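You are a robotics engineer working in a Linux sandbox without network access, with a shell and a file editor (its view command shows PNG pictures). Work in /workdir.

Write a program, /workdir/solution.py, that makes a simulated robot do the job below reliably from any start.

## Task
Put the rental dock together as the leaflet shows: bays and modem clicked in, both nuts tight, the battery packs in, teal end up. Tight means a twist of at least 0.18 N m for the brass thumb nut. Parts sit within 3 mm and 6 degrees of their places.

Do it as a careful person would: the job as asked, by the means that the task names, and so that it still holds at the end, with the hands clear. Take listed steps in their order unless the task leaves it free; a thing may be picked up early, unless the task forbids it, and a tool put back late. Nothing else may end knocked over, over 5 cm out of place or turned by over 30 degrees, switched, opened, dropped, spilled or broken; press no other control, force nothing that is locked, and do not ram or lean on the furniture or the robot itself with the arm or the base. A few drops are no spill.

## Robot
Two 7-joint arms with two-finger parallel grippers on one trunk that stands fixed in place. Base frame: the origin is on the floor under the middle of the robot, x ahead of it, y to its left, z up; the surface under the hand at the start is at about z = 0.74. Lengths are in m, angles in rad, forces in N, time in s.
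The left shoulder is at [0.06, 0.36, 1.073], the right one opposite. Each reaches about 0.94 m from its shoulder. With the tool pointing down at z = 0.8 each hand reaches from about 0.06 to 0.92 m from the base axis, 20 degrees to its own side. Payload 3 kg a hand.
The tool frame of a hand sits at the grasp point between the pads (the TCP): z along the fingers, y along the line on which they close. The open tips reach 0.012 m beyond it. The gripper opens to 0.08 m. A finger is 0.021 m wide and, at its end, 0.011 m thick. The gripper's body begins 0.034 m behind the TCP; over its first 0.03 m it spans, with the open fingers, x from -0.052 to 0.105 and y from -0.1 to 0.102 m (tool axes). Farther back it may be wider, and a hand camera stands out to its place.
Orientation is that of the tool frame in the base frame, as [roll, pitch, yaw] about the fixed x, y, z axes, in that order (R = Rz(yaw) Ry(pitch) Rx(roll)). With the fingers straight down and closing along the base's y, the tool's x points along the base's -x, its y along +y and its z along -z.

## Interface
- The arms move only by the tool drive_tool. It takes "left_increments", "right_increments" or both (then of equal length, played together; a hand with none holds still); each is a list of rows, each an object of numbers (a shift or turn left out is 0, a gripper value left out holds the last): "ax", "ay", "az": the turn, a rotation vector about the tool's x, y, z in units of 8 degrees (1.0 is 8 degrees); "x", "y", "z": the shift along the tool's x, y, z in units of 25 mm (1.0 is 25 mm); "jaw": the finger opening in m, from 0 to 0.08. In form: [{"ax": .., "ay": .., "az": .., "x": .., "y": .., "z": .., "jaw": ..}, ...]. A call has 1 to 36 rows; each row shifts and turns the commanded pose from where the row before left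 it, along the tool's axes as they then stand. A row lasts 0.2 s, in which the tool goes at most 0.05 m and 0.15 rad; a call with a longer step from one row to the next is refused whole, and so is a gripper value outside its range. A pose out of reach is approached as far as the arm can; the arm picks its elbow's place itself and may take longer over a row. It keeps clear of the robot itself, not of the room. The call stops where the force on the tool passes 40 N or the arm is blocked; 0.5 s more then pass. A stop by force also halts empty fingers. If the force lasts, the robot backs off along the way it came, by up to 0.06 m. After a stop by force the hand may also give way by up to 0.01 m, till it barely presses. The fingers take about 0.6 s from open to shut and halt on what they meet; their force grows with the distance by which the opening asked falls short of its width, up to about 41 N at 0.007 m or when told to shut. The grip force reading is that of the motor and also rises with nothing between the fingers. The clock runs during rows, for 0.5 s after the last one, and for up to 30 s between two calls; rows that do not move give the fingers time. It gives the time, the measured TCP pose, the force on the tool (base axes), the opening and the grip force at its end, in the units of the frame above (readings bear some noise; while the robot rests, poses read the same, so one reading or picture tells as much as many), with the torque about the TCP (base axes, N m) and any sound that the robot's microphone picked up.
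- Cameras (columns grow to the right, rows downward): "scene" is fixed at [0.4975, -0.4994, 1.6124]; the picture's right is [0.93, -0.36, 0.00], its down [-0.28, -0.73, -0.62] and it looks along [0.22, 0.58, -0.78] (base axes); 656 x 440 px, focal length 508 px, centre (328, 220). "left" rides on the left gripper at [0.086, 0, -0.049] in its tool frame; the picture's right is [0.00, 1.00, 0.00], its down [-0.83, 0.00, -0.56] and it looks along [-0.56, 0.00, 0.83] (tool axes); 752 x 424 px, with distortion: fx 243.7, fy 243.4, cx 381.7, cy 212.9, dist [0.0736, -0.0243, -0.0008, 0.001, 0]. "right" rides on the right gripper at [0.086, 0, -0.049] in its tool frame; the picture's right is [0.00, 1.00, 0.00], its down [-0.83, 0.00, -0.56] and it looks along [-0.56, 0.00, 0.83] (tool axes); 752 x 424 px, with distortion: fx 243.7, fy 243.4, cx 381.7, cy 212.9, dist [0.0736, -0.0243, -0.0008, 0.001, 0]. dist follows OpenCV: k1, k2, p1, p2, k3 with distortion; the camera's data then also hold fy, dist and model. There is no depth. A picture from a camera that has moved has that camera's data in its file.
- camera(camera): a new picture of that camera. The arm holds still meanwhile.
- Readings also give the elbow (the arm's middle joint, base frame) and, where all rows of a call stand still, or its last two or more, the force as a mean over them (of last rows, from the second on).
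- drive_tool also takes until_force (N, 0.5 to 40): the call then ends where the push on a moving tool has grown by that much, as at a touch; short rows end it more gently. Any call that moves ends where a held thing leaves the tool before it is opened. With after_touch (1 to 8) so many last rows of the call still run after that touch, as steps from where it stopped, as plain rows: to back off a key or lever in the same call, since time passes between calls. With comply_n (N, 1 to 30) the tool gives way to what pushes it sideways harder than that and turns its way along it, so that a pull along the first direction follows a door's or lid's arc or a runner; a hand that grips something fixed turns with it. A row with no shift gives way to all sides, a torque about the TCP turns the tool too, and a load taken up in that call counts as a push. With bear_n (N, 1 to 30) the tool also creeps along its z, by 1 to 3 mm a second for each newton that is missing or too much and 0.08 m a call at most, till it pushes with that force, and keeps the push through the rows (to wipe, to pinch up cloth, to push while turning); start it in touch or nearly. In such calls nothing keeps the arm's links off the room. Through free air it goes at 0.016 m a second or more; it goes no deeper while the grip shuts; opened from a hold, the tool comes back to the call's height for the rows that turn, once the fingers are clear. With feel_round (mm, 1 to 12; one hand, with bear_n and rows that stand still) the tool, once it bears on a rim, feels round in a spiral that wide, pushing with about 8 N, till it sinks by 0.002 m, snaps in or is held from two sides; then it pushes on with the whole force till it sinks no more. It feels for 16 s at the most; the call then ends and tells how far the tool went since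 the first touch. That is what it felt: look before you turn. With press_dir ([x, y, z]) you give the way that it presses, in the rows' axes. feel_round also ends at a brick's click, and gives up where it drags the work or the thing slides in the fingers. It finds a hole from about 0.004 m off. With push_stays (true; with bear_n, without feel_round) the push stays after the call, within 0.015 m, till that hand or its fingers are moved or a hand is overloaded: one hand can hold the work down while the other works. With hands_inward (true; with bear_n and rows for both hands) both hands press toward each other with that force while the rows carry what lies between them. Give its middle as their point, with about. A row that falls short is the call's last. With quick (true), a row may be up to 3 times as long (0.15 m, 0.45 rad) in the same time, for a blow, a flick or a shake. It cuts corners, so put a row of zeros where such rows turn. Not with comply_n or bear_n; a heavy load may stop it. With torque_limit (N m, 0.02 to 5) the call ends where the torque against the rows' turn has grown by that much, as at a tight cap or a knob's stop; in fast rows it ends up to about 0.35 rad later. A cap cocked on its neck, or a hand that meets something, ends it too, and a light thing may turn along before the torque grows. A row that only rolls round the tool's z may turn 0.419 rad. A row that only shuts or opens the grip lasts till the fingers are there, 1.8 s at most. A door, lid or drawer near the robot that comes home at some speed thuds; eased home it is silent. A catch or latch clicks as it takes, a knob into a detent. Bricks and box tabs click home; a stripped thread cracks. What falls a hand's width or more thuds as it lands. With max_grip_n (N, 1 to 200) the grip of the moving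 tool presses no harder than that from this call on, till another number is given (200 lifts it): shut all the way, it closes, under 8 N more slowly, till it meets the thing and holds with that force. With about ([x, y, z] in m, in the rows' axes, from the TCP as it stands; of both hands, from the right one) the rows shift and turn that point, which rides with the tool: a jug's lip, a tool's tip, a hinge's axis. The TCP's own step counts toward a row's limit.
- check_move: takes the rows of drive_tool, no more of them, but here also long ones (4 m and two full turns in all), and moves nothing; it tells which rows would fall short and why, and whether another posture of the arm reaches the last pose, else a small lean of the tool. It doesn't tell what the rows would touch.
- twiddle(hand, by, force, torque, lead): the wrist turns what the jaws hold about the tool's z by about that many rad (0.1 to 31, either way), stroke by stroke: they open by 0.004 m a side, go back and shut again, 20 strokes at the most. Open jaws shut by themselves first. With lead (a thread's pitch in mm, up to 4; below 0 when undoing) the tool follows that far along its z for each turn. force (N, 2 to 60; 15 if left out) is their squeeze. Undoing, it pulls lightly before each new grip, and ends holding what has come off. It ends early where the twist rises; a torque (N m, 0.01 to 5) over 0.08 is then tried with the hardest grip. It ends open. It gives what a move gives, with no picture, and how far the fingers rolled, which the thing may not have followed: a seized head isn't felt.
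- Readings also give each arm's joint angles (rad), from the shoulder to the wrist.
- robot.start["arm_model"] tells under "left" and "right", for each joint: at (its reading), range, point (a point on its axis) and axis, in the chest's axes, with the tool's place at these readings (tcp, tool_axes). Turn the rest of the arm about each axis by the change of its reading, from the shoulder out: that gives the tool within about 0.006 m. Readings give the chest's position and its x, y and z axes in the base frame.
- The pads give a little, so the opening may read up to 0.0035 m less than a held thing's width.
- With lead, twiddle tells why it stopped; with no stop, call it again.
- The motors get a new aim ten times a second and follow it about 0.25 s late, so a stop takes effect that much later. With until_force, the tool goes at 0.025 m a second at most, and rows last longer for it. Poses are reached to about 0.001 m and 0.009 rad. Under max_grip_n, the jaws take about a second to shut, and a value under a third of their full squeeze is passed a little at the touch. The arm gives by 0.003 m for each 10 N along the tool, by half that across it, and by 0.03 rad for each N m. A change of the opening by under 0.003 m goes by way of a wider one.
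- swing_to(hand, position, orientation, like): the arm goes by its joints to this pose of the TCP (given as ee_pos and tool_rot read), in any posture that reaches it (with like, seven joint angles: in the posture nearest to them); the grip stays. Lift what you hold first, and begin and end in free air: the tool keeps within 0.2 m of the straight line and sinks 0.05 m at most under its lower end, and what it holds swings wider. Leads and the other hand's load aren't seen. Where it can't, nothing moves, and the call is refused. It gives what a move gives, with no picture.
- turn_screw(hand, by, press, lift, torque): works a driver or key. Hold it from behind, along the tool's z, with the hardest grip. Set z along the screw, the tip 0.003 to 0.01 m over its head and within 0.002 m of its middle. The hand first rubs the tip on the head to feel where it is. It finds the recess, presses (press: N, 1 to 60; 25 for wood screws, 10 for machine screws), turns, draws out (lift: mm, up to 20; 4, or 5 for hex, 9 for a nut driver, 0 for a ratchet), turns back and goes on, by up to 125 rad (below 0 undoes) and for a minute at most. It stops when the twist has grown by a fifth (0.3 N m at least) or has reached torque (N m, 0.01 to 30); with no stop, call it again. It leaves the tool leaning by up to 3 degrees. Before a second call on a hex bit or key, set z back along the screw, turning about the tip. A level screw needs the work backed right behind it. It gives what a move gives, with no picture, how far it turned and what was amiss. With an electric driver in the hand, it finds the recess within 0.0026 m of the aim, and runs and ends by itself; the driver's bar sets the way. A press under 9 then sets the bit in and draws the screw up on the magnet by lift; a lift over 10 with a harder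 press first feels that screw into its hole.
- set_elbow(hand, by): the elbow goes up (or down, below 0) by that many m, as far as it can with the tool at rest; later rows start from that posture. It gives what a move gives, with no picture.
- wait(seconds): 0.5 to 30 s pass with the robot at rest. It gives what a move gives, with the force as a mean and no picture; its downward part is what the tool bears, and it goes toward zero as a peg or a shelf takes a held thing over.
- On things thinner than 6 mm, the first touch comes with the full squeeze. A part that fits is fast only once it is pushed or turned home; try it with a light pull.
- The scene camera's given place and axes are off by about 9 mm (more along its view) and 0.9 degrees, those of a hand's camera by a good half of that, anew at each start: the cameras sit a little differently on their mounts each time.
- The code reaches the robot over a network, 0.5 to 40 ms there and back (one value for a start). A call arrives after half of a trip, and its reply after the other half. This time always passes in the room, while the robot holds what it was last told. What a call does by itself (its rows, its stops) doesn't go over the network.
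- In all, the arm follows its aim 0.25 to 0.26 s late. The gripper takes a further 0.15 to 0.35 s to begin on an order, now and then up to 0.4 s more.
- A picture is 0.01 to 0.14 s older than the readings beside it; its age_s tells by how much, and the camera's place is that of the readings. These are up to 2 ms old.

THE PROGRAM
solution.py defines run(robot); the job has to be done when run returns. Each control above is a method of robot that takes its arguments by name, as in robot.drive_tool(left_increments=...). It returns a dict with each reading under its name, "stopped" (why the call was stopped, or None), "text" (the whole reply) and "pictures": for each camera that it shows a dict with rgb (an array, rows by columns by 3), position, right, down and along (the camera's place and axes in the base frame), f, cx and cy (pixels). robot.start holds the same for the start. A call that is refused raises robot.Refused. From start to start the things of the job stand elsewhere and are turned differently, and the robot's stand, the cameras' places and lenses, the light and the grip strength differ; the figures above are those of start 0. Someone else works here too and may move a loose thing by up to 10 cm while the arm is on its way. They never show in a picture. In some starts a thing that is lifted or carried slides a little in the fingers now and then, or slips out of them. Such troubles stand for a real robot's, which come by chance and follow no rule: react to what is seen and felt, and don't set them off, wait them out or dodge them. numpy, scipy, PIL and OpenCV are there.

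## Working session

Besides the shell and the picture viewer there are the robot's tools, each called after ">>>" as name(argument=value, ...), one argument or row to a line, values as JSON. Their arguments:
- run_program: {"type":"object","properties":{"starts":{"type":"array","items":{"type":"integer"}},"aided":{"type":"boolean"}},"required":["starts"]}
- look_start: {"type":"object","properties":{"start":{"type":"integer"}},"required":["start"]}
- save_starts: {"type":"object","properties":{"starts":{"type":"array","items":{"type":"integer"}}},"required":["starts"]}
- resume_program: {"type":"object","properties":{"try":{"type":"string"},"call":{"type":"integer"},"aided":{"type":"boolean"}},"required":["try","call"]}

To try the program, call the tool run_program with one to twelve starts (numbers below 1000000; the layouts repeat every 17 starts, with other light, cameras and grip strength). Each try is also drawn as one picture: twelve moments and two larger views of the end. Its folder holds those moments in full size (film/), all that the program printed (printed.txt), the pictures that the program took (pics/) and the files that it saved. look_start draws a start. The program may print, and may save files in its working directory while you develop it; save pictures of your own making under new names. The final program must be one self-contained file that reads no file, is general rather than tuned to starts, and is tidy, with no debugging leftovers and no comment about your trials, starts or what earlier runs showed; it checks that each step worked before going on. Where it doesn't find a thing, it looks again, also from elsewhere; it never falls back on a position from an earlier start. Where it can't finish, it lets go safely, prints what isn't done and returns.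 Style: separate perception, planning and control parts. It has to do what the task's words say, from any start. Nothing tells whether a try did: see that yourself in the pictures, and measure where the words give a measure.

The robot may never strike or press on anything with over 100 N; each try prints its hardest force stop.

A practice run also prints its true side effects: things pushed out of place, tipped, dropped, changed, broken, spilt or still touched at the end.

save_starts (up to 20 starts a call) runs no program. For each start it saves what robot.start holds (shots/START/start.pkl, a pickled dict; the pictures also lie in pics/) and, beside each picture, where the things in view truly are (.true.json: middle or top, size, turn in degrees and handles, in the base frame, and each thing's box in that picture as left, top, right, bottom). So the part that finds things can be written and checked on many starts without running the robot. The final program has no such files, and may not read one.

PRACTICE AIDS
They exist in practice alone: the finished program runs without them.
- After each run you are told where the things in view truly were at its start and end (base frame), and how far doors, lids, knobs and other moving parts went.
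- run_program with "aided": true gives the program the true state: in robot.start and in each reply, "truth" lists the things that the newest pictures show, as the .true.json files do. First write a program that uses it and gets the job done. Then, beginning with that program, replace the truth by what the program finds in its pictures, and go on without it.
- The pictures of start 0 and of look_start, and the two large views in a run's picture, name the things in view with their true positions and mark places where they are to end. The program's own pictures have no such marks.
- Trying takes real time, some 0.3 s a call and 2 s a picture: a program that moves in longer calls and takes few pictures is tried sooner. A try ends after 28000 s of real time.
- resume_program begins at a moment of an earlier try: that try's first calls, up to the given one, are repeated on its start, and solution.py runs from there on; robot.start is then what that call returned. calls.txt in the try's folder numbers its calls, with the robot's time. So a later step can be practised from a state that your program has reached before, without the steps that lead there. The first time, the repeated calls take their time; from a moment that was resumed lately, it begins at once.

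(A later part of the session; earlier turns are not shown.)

```bash
cd /workdir && cat src/50_job.py
```

```text
# ======================================================================================
# The job.
# ======================================================================================

# Views as (target's place and height in millimetres from the case, the hand's yaw, the camera's slant).
# Yaws are those of the left hand; the right hand mirrors them.
RING = [((23, 19, 30), 0.7, 0.3), ((30, 0, 30), 0, 0.75), ((19, -23, 30), -0.9, 0.2),
        ((0, -30, 30), -1.6, 0.65), ((-26, -15, 30), -2.6, 0.45)]
ZONES = {
    "left": [((80, 300, 10), -1.3, 0.5), ((-60, 120, 10), -0.5, 0.15), ((190, 220, 10), 0, 0.6),
             ((30, 280, 10), 0.6, 0.45)],
    "right": [((200, 0, 10), -1.3, 0.5), ((-70, -60, 10), -0.3, 0.15), ((70, -250, 50), 0.5, 0.5)],
}
CLOSE_UPS = [(0.5, 0.25), (-0.7, 0.5), (-2.0, 0.35)]
ATTEMPTS = 12
TOLERANCE = 2.4 * MM


class Job:
    def __init__(self, robot):
        self.link, self.world = Link(robot), World()
        self.arms = {side: Arm(self.link, side) for side in SHOULDERS}
        self.done, self.clicked = [], []
        self.shunned = []  # tool poses that have failed in the present step
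        self.suspects = []  # places where something may have changed
        self.hunts = 0

    # ---- Getting about -----------------------------------------------------------------

    def is_parked(self, side):
        return abs(self.arms[side].pose - PARKING[side]).max() < 0.03

    def park(self, side):
        arm = self.arms[side]
        if not self.is_parked(side):
            corners = self.way(arm, PARKING[side])
            if arm.can_follow(corners):
                arm.glide(*corners)
            else:
                arm.rise(PARKING[side][2, 3])
                arm.swing(PARKING[side])

    def use(self, side):
        """That arm, with the other one out of its way."""
        self.park("left" if side == "right" else "right")
        return self.arms[side]

    def way(self, arm, pose):
        return route(self.world, arm.side, arm.pose, pose, arm.load, arm.hold)

    def travel(self, arm, pose):
        """Goes up, across and down to a pose; once things have gone astray, it feels its way down."""
        corners = self.way(arm, pose)
        if not corners:
            raise Trouble(f"there is no free way for the {arm.side} arm")
        arm.glide(*corners[:-1 if self.hunts else None])
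        if self.hunts and arm.feel(pose, 6, 5 * MM, 0.1):
            raise Trouble(f"the {arm.side} hand touched something on its way down", pose[:3, 3])

    # ---- Looking -----------------------------------------------------------------------

    def look_from(self, side, sights):
        """Pictures of (target, yaw, slant) sights by one hand, leaving out those that it cannot reach."""
        arm, views = self.use(side), []
        arm.grip(WIDEST)
        for target, yaw, slant in sights:
            yaw *= np.sign(SHOULDERS[side][1])
            corners = self.way(arm, viewpoint(side, np.array(target), yaw, slant, 0.23))
            if arm.can_follow(corners):
                arm.glide(*corners)
                views.append(arm.look())
        return views

    def on_board(self, sights):
        return [(apply(self.world.board.pose, np.array(place) * MM), yaw, slant) for place, yaw, slant in sights]

    def find_case(self, attempt):
        world = self.world
        views = [] if attempt else [arm.view(self.link.robot.start["pictures"][side])
                                    for side, arm in self.arms.items()]
        for side, y in (("left", 0.12 - 0.06 * attempt), ("right", -0.12)):
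            views += self.look_from(side, [((0.68, y, 0.86), -0.5 * attempt, 0.35)])
            if world.spot_case(views):
                return views
        raise Trouble("the case is nowhere to be seen")

    def survey(self):
        """Finds the case, calibrates the hand cameras on it and finds all parts."""
        for attempt in range(3):
            wide, ring = self.find_case(attempt), []
            for side in SHOULDERS:
                ring += self.look_from(side, self.on_board(RING))
                wide += self.look_from(side, self.on_board(ZONES[side]))
            if self.world.calibrate(ring, wide):
                self.world.expect_in_stands()
                self.world.take_stock(wide + ring[1::2])
                return
        raise Trouble("the pictures of the case do not fit together")

    def hunt(self):
        """Finds anew what lies where there was trouble, then looks all over the board until nothing is missing.

        Each hunt looks from elsewhere."""
        world, views, rounds, veer = self.world, [], [], 0.5 * np.sin(2.4 * self.hunts)
        self.hunts += 1
        while self.suspects:
            place = np.r_[self.suspects[0][:2], BOARD_LEVEL]
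            self.suspects = [other for other in self.suspects if np.linalg.norm((other - place)[:2]) > 0.03]
            for thing in [thing for thing in world.loose if np.linalg.norm((thing.middle - place)[:2]) < 0.035]:
                world.forget(thing)
            side = min(SHOULDERS, key=lambda side: np.linalg.norm(place - SHOULDERS[side]))
            rounds.append((side, [(place, *angles) for angles in CLOSE_UPS]))
        for side, sights in rounds + [(side, self.on_board(ZONES[side] + RING[::2])) for side in SHOULDERS]:
            views += self.look_from(side, [(target, yaw + veer, slant) for target, yaw, slant in sights])
            if views:
                world.take_stock(views)
            if not world.missing():
                return

    def check_load(self, arm, views):
        """Sees how the part sits in the fingers; its weight may pivot it the more, the farther out it hangs."""
        frame = hanging(arm.pose)
        lever = abs(apply(inverse(frame), arm.load.middle)[0])
        seen = self.world.follow(arm.load, views, (SLIDING + np.r_[0, 0, 0, 0, lever, 0], PIVOTING), frame)
        arm.hold = inverse(arm.pose) @ arm.load.pose
        return seen

    def check_dock(self, views):
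        if not self.world.follow(self.world.case, views):
            raise Trouble("the dock is not where it was", self.world.case.middle)

    # ---- Handling ----------------------------------------------------------------------

    @contextmanager
    def shunning(self, pose):
        """Makes later plans avoid a tool pose if there is trouble on the way to it."""
        try:
            yield
        except Trouble as trouble:
            self.shunned += [] if isinstance(trouble, Slip) else [pose]
            raise

    def first_feasible(self, transfers):
        """The first of the transfers that its arm can carry out, if any."""
        refused = {side: [] for side in SHOULDERS}
        for transfer in transfers:
            side, thing, grasp = transfer[:3]
            pick, place = ends = np.array([thing.pose, transfer.goal]) @ grasp.pose
            if np.any(resembling(ends, refused[side])):
                continue
            arm = self.use(side)
            fetch = self.way(arm, backed_off(pick, HOVER)), [pick]
            if arm.can_follow(*fetch, route(self.world, side, pick, place, thing, inverse(grasp.pose))):
                return transfer
            refused[side].append(place if arm.can_follow(*fetch) else pick)
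            self.shunned.append(refused[side][-1])
        return None

    def choose(self, step):
        """The best transfer toward a step, if there is any.

        What lies on the dock goes first. A part that cannot go on from where it is, or else its neighbour, is moved."""
        world = self.world
        hand_costs = np.array([0.1 * self.is_parked(side) for side in SHOULDERS])
        things = [thing for thing in world.loose if thing.shape is step.part]
        strays = [thing for thing in world.loose if world.on_dock(thing)]
        neighbours = [other for other in world.loose if other.shape not in STANDS and other.shape is not step.part
                      and any(np.linalg.norm(other.middle - thing.middle) < 0.13 for thing in things)]
        for movers, goal in (([thing for thing in strays if thing not in things], None),
                             ([thing for thing in strays if thing in things], world.goal(step)),
                             ([thing for thing in things if thing not in strays], world.goal(step)),
                             (things, None), (neighbours, None)):
            transfer = self.first_feasible(plans(world, movers, goal, hand_costs, self.shunned))
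            if transfer:
                return transfer
        return None

    def approach(self, arm, thing, tool):
        """Brings the hand to just above a pose in a thing's frame, looking twice whether all is as planned."""
        world, planned, views = self.world, thing.pose @ tool, []
        with self.shunning(planned):
            self.travel(arm, backed_off(planned, HOVER))
        near = [other for other in world.loose if np.linalg.norm(other.middle - thing.middle) < 0.15]
        for height, watched in ((0.03, near), (0.027, [thing])):
            views.append(arm.look())
            if not world.follow(thing, views) or world.drop_absent(views[-1:], watched):
                raise Trouble(f"something has changed round the {thing.shape.name}", thing.middle)
            if abs(thing.pose @ tool - planned)[:3, 3].max() > 6 * MM:
                raise Trouble(f"the {thing.shape.name} has moved", thing.middle)
            arm.align(backed_off(thing.pose @ tool, height), tolerance=0.6 * MM)

    def pick(self, arm, transfer):
        """Takes a thing and lifts it. Fingers that are to end just above the ground feel for it."""
        thing, grasp = transfer.thing, transfer.grasp
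        arm.grip(transfer.opening)
        self.approach(arm, thing, grasp.pose)
        pose = thing.pose @ grasp.pose
        with self.shunning(pose):
            skims = apply(pose, finger_points(transfer.opening))[:, 2].min() < thing.bottom + 1.5 * MM
            touched = (arm.feel(backed_off(pose, 4 * MM * skims), 4, 2.5 * MM)
                       or skims and arm.feel(backed_off(pose, -2 * MM), 2.5, 0.5 * MM))
            if np.linalg.norm((arm.pose - pose)[:3, 3]) > (2.5 if touched else 4) * MM:
                raise Trouble(f"the hand does not get down to the {thing.shape.name}", thing.middle)
            if touched:
                arm.glide(backed_off(arm.pose, 0.5 * MM))
            arm.take(thing, grasp)
            if arm.feel(raised(pose, 0.04), 7, 5 * MM) or not self.check_load(arm, [arm.look()]):
                arm.feel(pose, 10, 2 * MM)
                arm.release()
                raise Trouble(f"the {thing.shape.name} does not come up with the hand as it should", thing.middle)

    def drag_free(self, part):
        """Slides a part that no hand can take away from what is in the way, and finds it anew."""
        things = [thing for thing in self.world.loose if thing.shape is part]
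        for thing in things:
            for side, start, end in drags(self.world, thing, self.shunned)[:8]:
                arm = self.use(side)
                if arm.can_follow(self.way(arm, backed_off(start, HOVER)), [start, end]):
                    arm.grip(0)
                    self.approach(arm, thing, inverse(thing.pose) @ start)
                    self.shunned.append(start)
                    arm.drag(end[:3, 3] - start[:3, 3])
                    self.suspects.append(thing.middle)
                    return self.hunt()
        raise Trouble(f"no hand can get at a {part.name}", *(thing.middle for thing in things[:1]))

    def lower(self, arm, base, goal, entry, inside, push=0):
        """Lowers the held part to a goal on the board or the case, and presses it home if it is to click.

        It meets the first rim at the height entry and is past all rims below the height inside."""
        place, clicks = inverse(base.pose) @ goal, self.link.clicks

        def above(height):
            return raised(base.pose @ place, height) @ inverse(arm.hold)

        def height():
            return arm.pose[2, 3] - above(0)[2, 3]

        def check():
            views = [arm.look()]
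            self.check_load(arm, views)
            if base is self.world.case:
                self.check_dock(views)

        with self.shunning(above(0)):
            self.travel(arm, above(entry + 0.025))
            for _ in range(3):
                check()
                arm.align(above(entry + 9 * MM), arm.hold[:3, 3], 0.6 * MM)
                check()
                arm.align(above(entry + 4 * MM), arm.hold[:3, 3])
                arm.feel(above(-3 * MM), 4)
                for _ in range(2):
                    if height() > inside:
                        arm.feel_round(max(push, 8))
                if push and height() < inside:
                    arm.feel(raised(arm.pose, -0.015), push)
                if self.link.clicks > clicks if push else height() < inside:
                    return
                arm.glide(raised(arm.pose, entry + 0.02 - height()), step=0.01)
            raise Trouble(f"the {arm.load.shape.name} does not go into its place", goal[:3, 3])

    def set_down(self, arm, goal):
        """Puts the held part on the board or into a stand."""
        thing, bare = arm.load, Terrain([self.world.board])
        rim = -bare.gaps(apply(goal, thing.shape.skin), bare.wide).min()
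        self.lower(arm, self.world.board, goal, max(rim, 0), 12 * MM)
        arm.release()
        thing.pose = goal

    def insert(self, arm, step, goal):
        """Puts the held part into its place in the dock and looks how it sits."""
        thing = arm.load
        self.lower(arm, self.world.case, goal, step.entry, step.inside, step.push)
        if step.push:
            self.clicked.append(step.name)
        if step.part is SIGN:
            arm.wedge()
        arm.release()
        thing.pose = raised(thing.pose, (goal - thing.pose)[2, 3] * (step.part is not NUT))
        self.inspect(arm, thing)

    def inspect(self, arm, thing):
        """Fits a part in the dock to a new picture."""
        views = [arm.look()]
        self.check_dock(views)
        if not self.world.follow(thing, views, [SEATED * (1, 1, 4 if thing.shape is NUT else 1, 1, 1, 1)], thing.pose):
            raise Trouble(f"the {thing.shape.name} is not seen in its place", thing.middle)

    def tighten(self, step):
        """Runs a nut that sits on its stud down and twists it tight."""
        world, nut = self.world, self.world.built[step.name]
        height = np.clip(nut.pose[2, 3] - world.goal(step)[2, 3], 0, THREAD_LENGTH)
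        for side, stroke in strokes(world.terrain(nut), world.goal(step), NUT_OPENING):
            arm = self.use(side)
            corners = self.way(arm, raised(stroke[0], height + 0.025))
            if arm.can_follow(corners, stroke[::4], stroke[-1:]):
                break
        else:
            raise Trouble(f"no hand can turn {step.name}")
        arm.grip(NUT_OPENING)
        self.travel(arm, corners[-1])
        seat = world.goal(step)
        self.check_dock([arm.look()])
        stroke = shift((world.goal(step) - seat)[:3, 3]) @ stroke
        arm.align(raised(stroke[0], height + 0.022))
        if arm.feel(raised(stroke[0], height), 5, 2.5 * MM):
            raise Trouble(f"the hand touched something on its way to {step.name}", nut.middle)
        twist = arm.screw(stroke, height)
        arm.grip(NUT_OPENING)
        arm.glide(raised(arm.pose, 0.04), step=0.015)
        nut.pose = world.goal(step)
        self.inspect(arm, nut)
        if twist < NUT_TWIST or nut.pose[2, 3] > world.goal(step)[2, 3] + 2 * MM:
            raise Trouble(f"{step.name} is not tight", nut.middle)

    # ---- The steps ---------------------------------------------------------------------

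    def is_placed(self, step):
        """Whether a step's part sits in its place; one that has clicked in is taken as it is."""
        if step.push and step.name not in self.clicked:
            return False
        return self.world.adopt(step, TOLERANCE * (3 if step.push else 1.5 if step.part is NUT else 1))

    def carry(self, transfer, step):
        arm = self.arms[transfer.side]
        self.pick(arm, transfer)
        if transfer.final:
            self.insert(arm, step, transfer.goal)
        else:
            self.set_down(arm, transfer.goal)

    def advance(self, step):
        """Works toward a step by one transfer; tells whether the step is done."""
        for other in STEPS:
            if other.part is step.part and other.name not in self.done:
                self.is_placed(other)
        if not self.is_placed(step):
            if step.name in self.clicked:
                raise Trouble(f"the {step.name} has clicked but is not seen in its place", self.world.goal(step)[:3, 3])
            transfer = self.choose(step)
            if transfer:
                self.carry(transfer, step)
            else:
                self.drag_free(step.part)
            return False
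        if step.part is NUT:
            self.tighten(step)
        return True

    def let_go(self, arm):
        """Lowers what a hand still holds till it touches, lets go of it and takes the hand up."""
        if arm.holds_something:
            arm.feel(raised(arm.pose, -0.2), 3, 3 * MM)
            arm.release()
        arm.load = None
        if arm.pose[2, 3] < 0.93:
            arm.grip(opening_for(arm.opening, 2.2 * MM))
            arm.rise(0.94)

    def free_hands(self):
        """Puts down what a hand still holds; what was last in a hand has to be found anew."""
        for arm in self.arms.values():
            thing = arm.load
            if arm.holds_something:
                grasp = Grasp(inverse(arm.hold), arm.width, 0)
                for goal in set_downs(self.world, arm.side, thing, grasp, self.shunned):
                    if arm.can_follow(self.way(arm, goal @ grasp.pose)):
                        self.set_down(arm, goal)
                        break
            self.let_go(arm)
            if thing:
                self.suspects.append(thing.middle)

    def carry_out(self, step):
        """Works at a step until it is done, looking round anew after each trouble."""
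        troubled, self.shunned = False, []
        for _ in range(ATTEMPTS):
            try:
                if troubled or self.world.missing():
                    self.free_hands()
                    self.hunt()
                    troubled = False
                if self.advance(step):
                    return
            except Trouble as trouble:
                print(f"{step.name}: {trouble}")
                troubled = True
                self.suspects += trouble.places
                self.world.doubt(step)
        raise Trouble(f"the {step.name} could not be fitted")

    def review(self):
        """Looks at the finished dock from all round and puts right what sits in it loosely and has shifted."""
        world = self.world
        views = self.look_from("right", self.on_board(RING[::2]))
        self.check_dock(views)
        steps = [step for step in STEPS if step.host]
        for step in steps:
            world.doubt(step)
            if not world.follow(world.loose[-1], views, [SEATED], world.loose[-1].pose):
                world.loose.pop()
            if not self.is_placed(step):
                self.done.remove(step.name)

    def work(self):
        self.survey()
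        for first_pass in (True, False):
            for step in STEPS:
                if step.name not in self.done:
                    self.carry_out(step)
                    self.done.append(step.name)
            if first_pass:
                self.review()

    def leave(self):
        for arm in self.arms.values():
            self.let_go(arm)
        for side in SHOULDERS:
            self.park(side)


def run(robot):
    job = Job(robot)
    for stage in (job.work, job.free_hands, job.leave):
        try:
            stage()
        except Trouble as trouble:
            print(f"Stopped: {trouble}")
    undone = [step.name for step in STEPS if step.name not in job.done]
    print("Not done: " + ", ".join(undone) if undone else "The dock is put together.")
```

```bash
cd /workdir && cat src/00_geometry.py src/10_kit.py; cat dev/d3.py; cat mk.py; cat dev/ed.py
```

```text
"""Puts the power bank rental dock together.

The file has five parts: geometry, the kit's drawings, perception, planning and control.
The job itself, which ties them together, stands at the end.
"""
from collections import namedtuple
from contextlib import contextmanager
from functools import lru_cache
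from itertools import groupby, product

import cv2
import numpy as np
from scipy.ndimage import gaussian_filter
from scipy.spatial.transform import Rotation

# ======================================================================================
# Geometry: poses are 4 x 4 matrices, lengths are in metres, angles in radians.
# ======================================================================================

MM = 0.001
X, Y, Z = np.eye(3)


def shift(vector):
    pose = np.eye(4)
    pose[:3, 3] = vector
    return pose


def turn(rotation_vector):
    pose = np.eye(4)
    pose[:3, :3] = cv2.Rodrigues(np.asarray(rotation_vector, float))[0]
    return pose


def inverse(pose):
    result = np.eye(4)
    result[:3, :3] = pose[:3, :3].T
    result[:3, 3] = -pose[:3, 3] @ pose[:3, :3]
    return result


def apply(pose, points):
    return np.asarray(points) @ pose[:3, :3].T + pose[:3, 3]


def nudge(step):
    """The pose of a small step given as shift and rotation vector."""
    return shift(step[:3]) @ turn(step[3:])


def raised(pose, height):
    return shift(Z * height) @ pose


def rotation_between(first, second):
    """Rotation vector, in the first pose's axes, that turns it into the second."""
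    return Rotation.from_matrix(first[:3, :3].T @ second[:3, :3]).as_rotvec()


def unit(vectors):
    return vectors / np.sqrt(dot(vectors, vectors) + 1e-24)[..., None]


def dot(first, second):
    return np.einsum("...i,...i->...", first, second)


def wrap(angle, period=2 * np.pi):
    return (angle + period / 2) % period - period / 2


def summit(points, depth):
    """The middle of the points that lie within a depth of the highest one, at that one's height."""
    top = points[:, 2].max()
    return np.r_[points[points[:, 2] > top - depth, :2].mean(0), top]


def heading(pose):
    return np.arctan2(pose[1, 0], pose[0, 0])


def tilt(pose):
    return np.arccos(np.clip(pose[2, 2], -1, 1))


# ======================================================================================
# The kit's drawings, in millimetres. A shape's origin is the middle of its underside and
# its axes are those of the finished dock: x to the back, y to the left, z up.
# ======================================================================================

COLOURS = {
    "room": (75, 70, 64), "wood": (178, 134, 88), "table": (135, 77, 36),
    "teal": (48, 122, 103), "circuit": (43, 78, 47), "steel": (150, 146, 138),
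    "grey": (140, 133, 128), "yellow": (230, 180, 52), "brass": (148, 109, 38), "knurl": (157, 118, 41),
    "green": (52, 66, 62), "black": (30, 29, 27), "card": (228, 192, 121),
    "shade": (40, 39, 38), "bore": (85, 58, 20), "plug": (100, 85, 70), "hand": (1, 1, 1),
}
MATERIALS = list(COLOURS)
SHEEN = {"black": 0.02, "teal": 0.04, "brass": 0.03, "knurl": 0.025, "steel": 0.1, "circuit": 0.04, "plug": 0.1,
         "shade": 0.015, "yellow": 0.04, "green": 0.01, "bore": 0.03}

Solid = namedtuple("Solid", "material low high round")
Edges = namedtuple("Edges", "point along first second radius solid")


def box(material, middle, size, bottom, top, round_=False):
    middle, half = np.array(middle, float), np.array(size, float) / 2
    return [Solid(MATERIALS.index(material), np.r_[middle - half, bottom] * MM,
                  np.r_[middle + half, top] * MM, round_)]


def cylinder(material, middle, diameter, bottom, top):
    return box(material, middle, (diameter, diameter), bottom, top, True)


def tube(material, middle, size, wall, bottom, top):
    (x, y), (length, width) = middle, size
    return [solid for side in (-0.5, 0.5) for solid in
            box(material, (x + side * (length - wall), y), (wall, width), bottom, top)
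            + box(material, (x, y + side * (width - wall)), (length, wall), bottom, top)]


def box_edges(solid, spacing, radii):
    """Points along a box's rounded edges, each with the normals of its two faces. Print has sharp edges."""
    middle, half = (solid.low + solid.high) / 2, (solid.high - solid.low) / 2
    axes, radii = np.eye(3), radii * (half[1] > 0.2 * MM)
    for a, sign_b, sign_c in product(range(3), (-1, 1), (-1, 1)):
        span, radius = half[a] - 2.5 * MM, radii[a]
        first, second = sign_b * axes[a - 1], sign_c * axes[a - 2]
        if span > 0.6 * MM:
            for place in np.linspace(-span, span, 2 + int(2 * span / spacing)):
                yield (middle + (first + second) * (half - radius) + place * axes[a],
                       axes[a], first, second, radius)


def cylinder_edges(solid, spacing, radii):
    """Points on a cylinder's rims, and on its axis for the outline of its side."""
    middle, half = (solid.low + solid.high) / 2, (solid.high - solid.low) / 2
    for angle in np.linspace(0, 2 * np.pi, max(10, int(7 * half[0] / spacing)), endpoint=False):
        out = np.array([np.cos(angle), np.sin(angle), 0])
        for face in (Z, -Z):
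            yield middle + (out + face) * (half - radii[0]), np.cross(Z, out), out, face, radii[0]
    span = half[2] - 2.5 * MM
    if span > 0.6 * MM:
        for place, along in product(np.linspace(-span, span, 2 + int(2 * span / spacing)), (Z, -Z)):
            yield middle + place * Z, along, 0 * Z, 0 * Z, half[0]


class Shape:
    """A union of boxes and upright cylinders, with sample points along its edges.

    rounding is the radius of the edges, or three of them for those along x, y and z."""

    def __init__(self, solids, spacing=3.0, rounding=0.3):
        self.materials, self.lows, self.highs, self.rounds = map(np.array, zip(*solids))
        self.low, self.high = self.lows.min(0), self.highs.max(0)
        self.middle, self.size = (self.low + self.high) / 2, self.high - self.low
        samples = [(*edge, index) for index, solid in enumerate(solids) for edge in
                   (cylinder_edges if solid.round else box_edges)(solid, spacing * MM, np.ones(3) * rounding * MM)]
        self.edges = edges = Edges(*map(np.array, zip(*samples)))
        self.corners = edges.point + edges.radius[:, None] * (edges.first + edges.second)


def surface(shape, spacing):
    """Points all over the faces of a shape's solids."""
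    points = []
    for low, high, round_ in zip(shape.lows, shape.highs, shape.rounds):
        grid = np.array(list(product(*(np.linspace(a, b, 2 + int((b - a) / spacing)) for a, b in zip(low, high)))))
        grid = grid[((grid == low) | (grid == high)).any(1)]
        if round_:
            outward = (grid - (low + high) / 2) * (1, 1, 0)
            grid += unit(outward) * abs(outward).max(1, keepdims=True) - outward
        points.extend(grid)
    return np.array(points)


class Part(Shape):
    """A part of the kit. Its hull, of one colour class, is what the search looks for;
    half_turn says that it is the same when turned by 180 degrees about its z."""

    def __init__(self, name, solids, hull, spacing, rounding, half_turn=True):
        super().__init__(solids, spacing, rounding)
        self.name, self.half_turn = name, half_turn
        self.skin = surface(self, 1.5 * spacing * MM)
        self.hull = Shape(hull, max(hull[0].high - hull[0].low) / MM / 4, 0)
        self.round = hull[0].round


class Thing:
    """A shape at a pose in the robot's base frame."""

    def __init__(self, shape, pose):
        self.shape, self.pose = shape, pose

    @property
    def middle(self):
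        return apply(self.pose, self.shape.middle)

    @property
    def points(self):
        return apply(self.pose, self.shape.corners)

    @property
    def bottom(self):
        return self.points[:, 2].min()


def at(place, height=0):
    return shift(np.r_[place, height] * MM)


ORIGIN = (0, 0)
BAY_PLACES = [(-15, 45), (-15, 0), (-15, -45)]
STUD_PLACES = [(-15, 95), (-15, -95)]
MODEM_PLACE, SIGN_PLACE = (44, 70), (48.1, 0)
FLOOR, RIM, SOCKET_TOP, MODEM_SOCKET_TOP, STUD_TOP = 12, 46, 23, 20.5, 71
PLATE, HOLDER_TOP, BAY_FLOOR = 6, 26, 8

CASE = Part(
    "case",
    tube("teal", ORIGIN, (130, 230.1), 3.6, 0, RIM) + box("circuit", ORIGIN, (122, 221.7), 1, FLOOR)
    + [wall for place in BAY_PLACES for wall in tube("steel", place, (77.2, 30.5), 2.5, FLOOR, SOCKET_TOP)]
    + tube("steel", MODEM_PLACE, (12.7, 26.5), 1.8, FLOOR, MODEM_SOCKET_TOP)
    + [solid for place in STUD_PLACES for solid in
       cylinder("brass", place, 13.7, FLOOR, RIM - 0.4) + cylinder("steel", place, 7.5, RIM - 0.4, STUD_TOP - 1.3)],
    box("teal", ORIGIN, (130, 230), 0, RIM), 5, (0, 0, 3.2), half_turn=False)
COVER = Part(
    "cover",
    box("green", (-58.2, 0), (13.8, 230.5), 0, PLATE) + box("green", (43.2, 0), (43.8, 230.5), 0, PLATE)
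    + [solid for side in (-1, 1) for solid in
       box("green", (0, side * 22.5), (130.2, 19.3), 0, PLATE)
       + box("green", (0, side * 86.55), (130.2, 57.4), 0, PLATE)]
    + [hole for place in STUD_PLACES for hole in cylinder("black", place, 9.9, PLATE - 1, PLATE + 0.05)]
    + tube("green", SIGN_PLACE, (18, 71), 5, PLATE, HOLDER_TOP)
    + box("black", SIGN_PLACE, (8, 61), PLATE, PLATE + 1),
    box("green", ORIGIN, (130, 230), 0, PLATE), 5, 0.3, half_turn=False)
BAY = Part("bay", tube("grey", ORIGIN, (70.2, 23.3), 1.65, 0, 50) + box("grey", ORIGIN, (68, 21), 0, 2)
           + box("shade", ORIGIN, (64, 16.3), 47.2, 47.3), box("grey", ORIGIN, (70, 23), 0, 50), 2.5, (0.1, 0.1, 2.6))
MODEM = Part("modem", box("yellow", ORIGIN, (14, 30), 10, 31) + box("plug", ORIGIN, (6, 20.3), 0, 10),
             box("yellow", ORIGIN, (14, 30), 10, 31), 1.5, 1.3)
NUT = Part("nut", cylinder("knurl", ORIGIN, 26.2, 5, 16) + cylinder("brass", ORIGIN, 26.1, 4.95, 16.05)
           + cylinder("brass", ORIGIN, 16.3, 0, 5) + cylinder("bore", ORIGIN, 8.5, -0.05, 16.1),
           cylinder("brass", ORIGIN, 26, 5, 16), 1.5, 0.15)
SIGN_PRINT = [("teal", y, 6.6, 70.7, 83.2) for y in (-14.35, -6.15, 2.05, 10.25)] + [
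    ("green", -19.9, 2.5, 93.2, 104.4), ("green", 16.9, 2.4, 93.2, 102.4), ("green", 16.9, 9.9, 102.4, 104.4)]
SIGN = Part("sign", box("card", ORIGIN, (3.1, 56), 0, 110)
            + [mark for face, (ink, y, width, bottom, top) in product((-1, 1), SIGN_PRINT)
               for mark in box(ink, (face, face * y), (1.2, width), bottom, top)],
            box("card", ORIGIN, (3.1, 56), 0, 110), 3, 0.1)
PACK = Part("pack", box("black", ORIGIN, (61.6, 14.9), 0, 119.6) + box("teal", ORIGIN, (61.1, 14.2), 119.6, 120)
            + [label for side in (-1, 1) for label in box("teal", (0, side * 7.45), (52, 0.1), 73, 114.9)],
            box("black", ORIGIN, (62, 15), 0, 120), 3, (0.5, 0.5, 3))
KIT = {CASE: 1, COVER: 1, PACK: 3, SIGN: 1, BAY: 3, MODEM: 1, NUT: 2}

# The work board with its rails and stands, on its table; the origin is the case's place on it.
BOARD_AREA = np.array([[-125, -380], [295, 380]]) * MM
BOARD = Shape(
    box("wood", (85, 0), (420, 760), -8, 0) + box("table", (250, 0), (780, 818), -30, -8)
    + box("wood", (170, 75), (120, 10), 0, 10) + box("wood", (170, -75), (120, 10), 0, 10)
    + tube("wood", (55, 190), (18, 32), 4, 0, 8) + tube("wood", (165, -260), (15, 67), 5, 0, 25)
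    + [wall for y in (-180, -235, -290) for wall in tube("wood", (-25, y), (74, 27), 3.5, 0, 28)], 8)
UPRIGHT, ON_BACK, ON_SIDE = np.eye(4), turn(Y * np.pi / 2), turn(X * np.pi / 2)
STANCES = {BAY: [UPRIGHT, ON_SIDE], MODEM: [UPRIGHT, ON_BACK], NUT: [UPRIGHT, ON_BACK, turn(Y * 1.8)],
           COVER: [UPRIGHT], SIGN: [ON_BACK], PACK: [ON_SIDE]}
STANDS = {PACK: [at((-25, y)) for y in (-180, -235, -290)], SIGN: [at((165, -260))]}
LEAFLET = Shape([stair for k in range(10) for stair in box("card", (410 + 11 * k, 0), (200, 800), 0, 30 * k + 30)], 50)
BOARD_LEVEL, BOARD_THICKNESS, RAIL_HEIGHT = 0.748, 8 * MM, 10 * MM

# The leaflet's steps. A part goes to a place in the case, or in the part of the step that
# is its host. It meets the first rim at the height entry above that place and is past
# all rims below the height inside; push seats it.
Step = namedtuple("Step", "name part host place entry inside push")
STEPS = (
    [Step(f"bay {n}", BAY, None, at(place, FLOOR), (SOCKET_TOP - FLOOR) * MM, 9 * MM, 25)
     for n, place in enumerate(BAY_PLACES, 1)]
    + [Step("modem", MODEM, None, at(MODEM_PLACE, FLOOR), (MODEM_SOCKET_TOP - FLOOR) * MM, 7 * MM, 25),
       Step("cover", COVER, None, at(ORIGIN, RIM), (STUD_TOP - RIM) * MM, 3 * MM, 0)]
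    + [Step(f"nut {n}", NUT, None, at(place, RIM + PLATE), (STUD_TOP - RIM - PLATE) * MM, 11 * MM, 0)
       for n, place in enumerate(STUD_PLACES, 1)]
    + [Step("sign", SIGN, "cover", at(SIGN_PLACE, PLATE), (HOLDER_TOP - PLATE) * MM, 4 * MM, 0)]
    + [Step(f"pack {n}", PACK, f"bay {n}", at(ORIGIN, BAY_FLOOR), (50 - BAY_FLOOR) * MM, 4 * MM, 0) for n in (1, 2, 3)])
THREAD_LEAD, THREAD_LENGTH = 1.25 * MM / (2 * np.pi), 7.5 * MM

# The gripper in its tool frame: boxes and balls for its body, a finger's thickness from root to tip.
HAND = Shape(box("hand", ORIGIN, (64, 204), -125, -33) + box("hand", ORIGIN, (92, 50), -125, -44)
             + box("hand", (7, 0), (122, 94), -125, -48)
             + box("hand", (89, 0), (42, 32), -110, -49) + box("hand", ORIGIN, (120, 120), -280, -125), 100)
HAND_BALLS, BALL_RADIUS = np.array([(0, y, -74) for y in (-57, -25, 25, 57)]) * MM, 50 * MM
FINGER_PROFILE = [(27, -40, -13), (24, -13, -9), (19, -9, -4), (15.5, -4, 1), (13.5, 1, 6), (12, 6, 12)]
WIDEST = 0.08


def finger_shape(opening, margin=0):
    """Both fingers, oversize by a margin in millimetres on all but their inner faces."""
    inner = opening / MM / 2
    return Shape([solid for side in (-1, 1) for thickness, back, front in FINGER_PROFILE for solid in
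                  box("hand", (0, side * (inner + thickness / 2 + margin)),
                      (21 + 2 * margin, thickness + 2 * margin), back, front + margin)], 100)
# Monte Carlo of whole chains: d3.py N case... ; case = step:stance
__name__='x'; exec(open('dev/p1.py').read())
from multiprocessing import Pool
FL=turn(X*np.pi); ST=dict(up=UPRIGHT,back=ON_BACK,side=ON_SIDE,flip=FL); N=int(sys.argv[1]); _p=plans
def one(a):
    case,n=a; rng=np.random.default_rng(n); name,st=case.replace('_',' ').split(':'); L=int(rng.integers(17)); w=true_world(L)
    for step in STEPS:
        c=[t for t in w.loose if t.shape is step.part]
        if not c: return case,None,''
        t=min(c,key=lambda t:np.linalg.norm(t.middle-w.case.middle)); w.loose.remove(t)
        if step.name==name: break
        t.pose=w.goal(step); w.built[step.name]=t
    T=w.terrain(); a,b=t.middle,w.goal(step)[:3,3]; g=grasps_of(t.shape)
    for k in range(300):
        p=a+(b-a)*rng.uniform(0,1)+rng.normal(size=3)*0.04
        t.pose=shift(p)@turn(Z*rng.uniform(0,7))@ST[st]@shift(-t.shape.middle); sk=apply(t.pose,t.shape.skin)
        t.pose=raised(t.pose,-T.gaps(sk,T.exact).min()); h=T.under(sk,T.exact)
        if (h>h.max()-1e-3).mean()>0.7 and h.min()>0.735 and np.isfinite(Station(t.shape,t.pose,T,g,[]).costs).any(): break
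    w.loose.append(t); pos=apply(inverse(w.case.pose),t.middle).round(3)*1e3; line=''; worst=9
    for k in range(5):
        x=next(_p(w,[t],w.goal(step),np.zeros(2),[]),None)
        if x is None: return case,'NONE','L%d n%d %s %s'%(L,n,pos,line)
        e=np.array([t.pose,x.goal])@x.grasp.pose; worst=min(worst,wrist_bend(x.side,e).min()); line+='|%s t%.0f l%.1f/%.1f'%(x.side[0],np.degrees(tilt(x.goal)),*lean(e)); t.pose=x.goal
        if x.final: return case,'%d%s'%(k+1,'w'*int(worst<-0.56)),'L%d n%d %s %s bend %.2f'%(L,n,pos,line,worst)
    return case,'LOOP',line
if True:
    import __main__; __main__.one=one; one.__module__='__main__'; cv2.setNumThreads(1)
    with Pool(2) as p:
        for case in sys.argv[2:]:
            t0=time.time(); r=p.map(one,[(case,n) for n in range(N)],1); k=[x[1] for x in r]; print(case,{a:k.count(a) for a in set(k)},'%.0fs'%(time.time()-t0),flush=True)
            for x in [x for x in r if x[1] in('NONE','LOOP') or 'w' in str(x[1])][:4]: print('    ',x[1],x[2])
import sys,glob,pickle,base64
# mk.py final | dev [stop=NAME] [resume=RUNDIR:STATE] [extra=FILE]
s=''.join(open(f).read() for f in sorted(glob.glob('/workdir/src/*.py')))
o=dict(a.split('=') for a in sys.argv[2:])
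if sys.argv[1]=='dev':
    s+=open('/workdir/dev/hook.py').read()
    if 'stop' in o: s+='_STOP=%r\n'%o['stop']
    if 'resume' in o:
        d,k=o['resume'].split(':'); st=pickle.load(open(f'/workdir/runs/{d}/dev.pkl','rb'))['states'][int(k)]
        s+='_RESUME=%r\n'%base64.b64encode(pickle.dumps(st)); print('resume at call',st['calls'],st['step'])
    if 'extra' in o: s+=open(o['extra']).read()
open('/workdir/solution.py','w').write(s); exec(compile(s,'solution.py','exec'),{})
K,P,L,C,J=['/workdir/src/'+x for x in ('10_kit.py','20_perception.py','30_planning.py','40_control.py','50_job.py')]
G,H='/workdir/src/00_geometry.py','/workdir/dev/hook.py'
def sub(f,a,b):
    s=open(f).read(); assert s.count(a)==1,(f,s.count(a),a); open(f,'w').write(s.replace(a,b))
def between_(f,a,b,new):
    """replace from the start of a up to (not including) b"""
    s=open(f).read(); assert s.count(a)==1,(f,s.count(a),a); i=s.index(a); j=s.index(b,i+1) if b else len(s); open(f,'w').write(s[:i]+new+s[j:])
```

```bash
cd /workdir && export OMP_NUM_THREADS=1 OPENBLAS_NUM_THREADS=1 && cp -r src tmp/src_v11 && cat dev/p1.py | head -20 && time python dev/d3.py 12 modem:flip modem:side modem:back
```

```text
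exec(open('dev/lib.py').read())
def solve(w,step,side='left',verbose=True,most=5):
    line=''
    for k in range(most):
        t0=time.time(); things=[t for t in w.loose if t.shape is step.part]
        if not things: return line+'|%s n/a'%step.name,side,False
        t=next(plans(w,things,w.goal(step),np.array([0.1*(h!=side) for h in SHOULDERS]),[]),None)
        if t is None: return line+'|%s NONE'%step.name,side,False
        side=t.side; pk,pl=t.thing.pose@t.grasp.pose,t.goal@t.grasp.pose
        line+='|%s %s w%.0f%s l%.1f/%.1f c%.1f'%(step.name[:3] if t.final else 'RELAY(%.2f %.2f t%.0f)'%(*t.goal[:2,3],np.degrees(tilt(t.goal))),side[0],t.grasp.width*1e3,'n' if t.opening<min(t.grasp.width+7e-3,0.079) else '',lean(pk),lean(pl),t.grasp.cost)
        if time.time()-t0>3: line+=' %.0fs'%(time.time()-t0)
        t.thing.pose=t.goal
        if t.final:
            w.loose.remove(t.thing); w.built[step.name]=t.thing
            return line,side,True
    return line+' LOOP',side,False
if __name__=='__main__':
    print(len(HAND_POINTS),len(FINGER_POINTS))
    for p in HOLDS:
        t0=time.time(); print(p.name,len(grasps_of(p).pose),'%.1fs'%(time.time()-t0),end='; ')
modem:flip {'3': 5, 'NONE': 7} 52s
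     NONE L14 n0 [115. 225.  16.] 
     NONE L8 n1 [-108.   42.   16.] 
     NONE L14 n2 [125. 249.  16.] 
     NONE L12 n4 [ 21. 143.  16.] 
modem:side {'3w': 1, '3': 2, '2w': 1, '2': 4, 'NONE': 4} 47s
     2w L14 n0 [115. 225.  15.] |l t0 l0.7/0.9|r t0 l0.0/0.0 bend -0.84
     NONE L12 n4 [ 21. 143.  15.] 
     3w L7 n6 [138.  82.  31.] |l t90 l0.8/0.8|l t0 l0.8/0.8|l t0 l0.0/0.0 bend -0.91
     NONE L12 n8 [44. 13. 27.] 
modem:back {'2': 3, '3': 9} 69s
real	2m49.593s
user	5m9.795s
sys	0m3.291s
```

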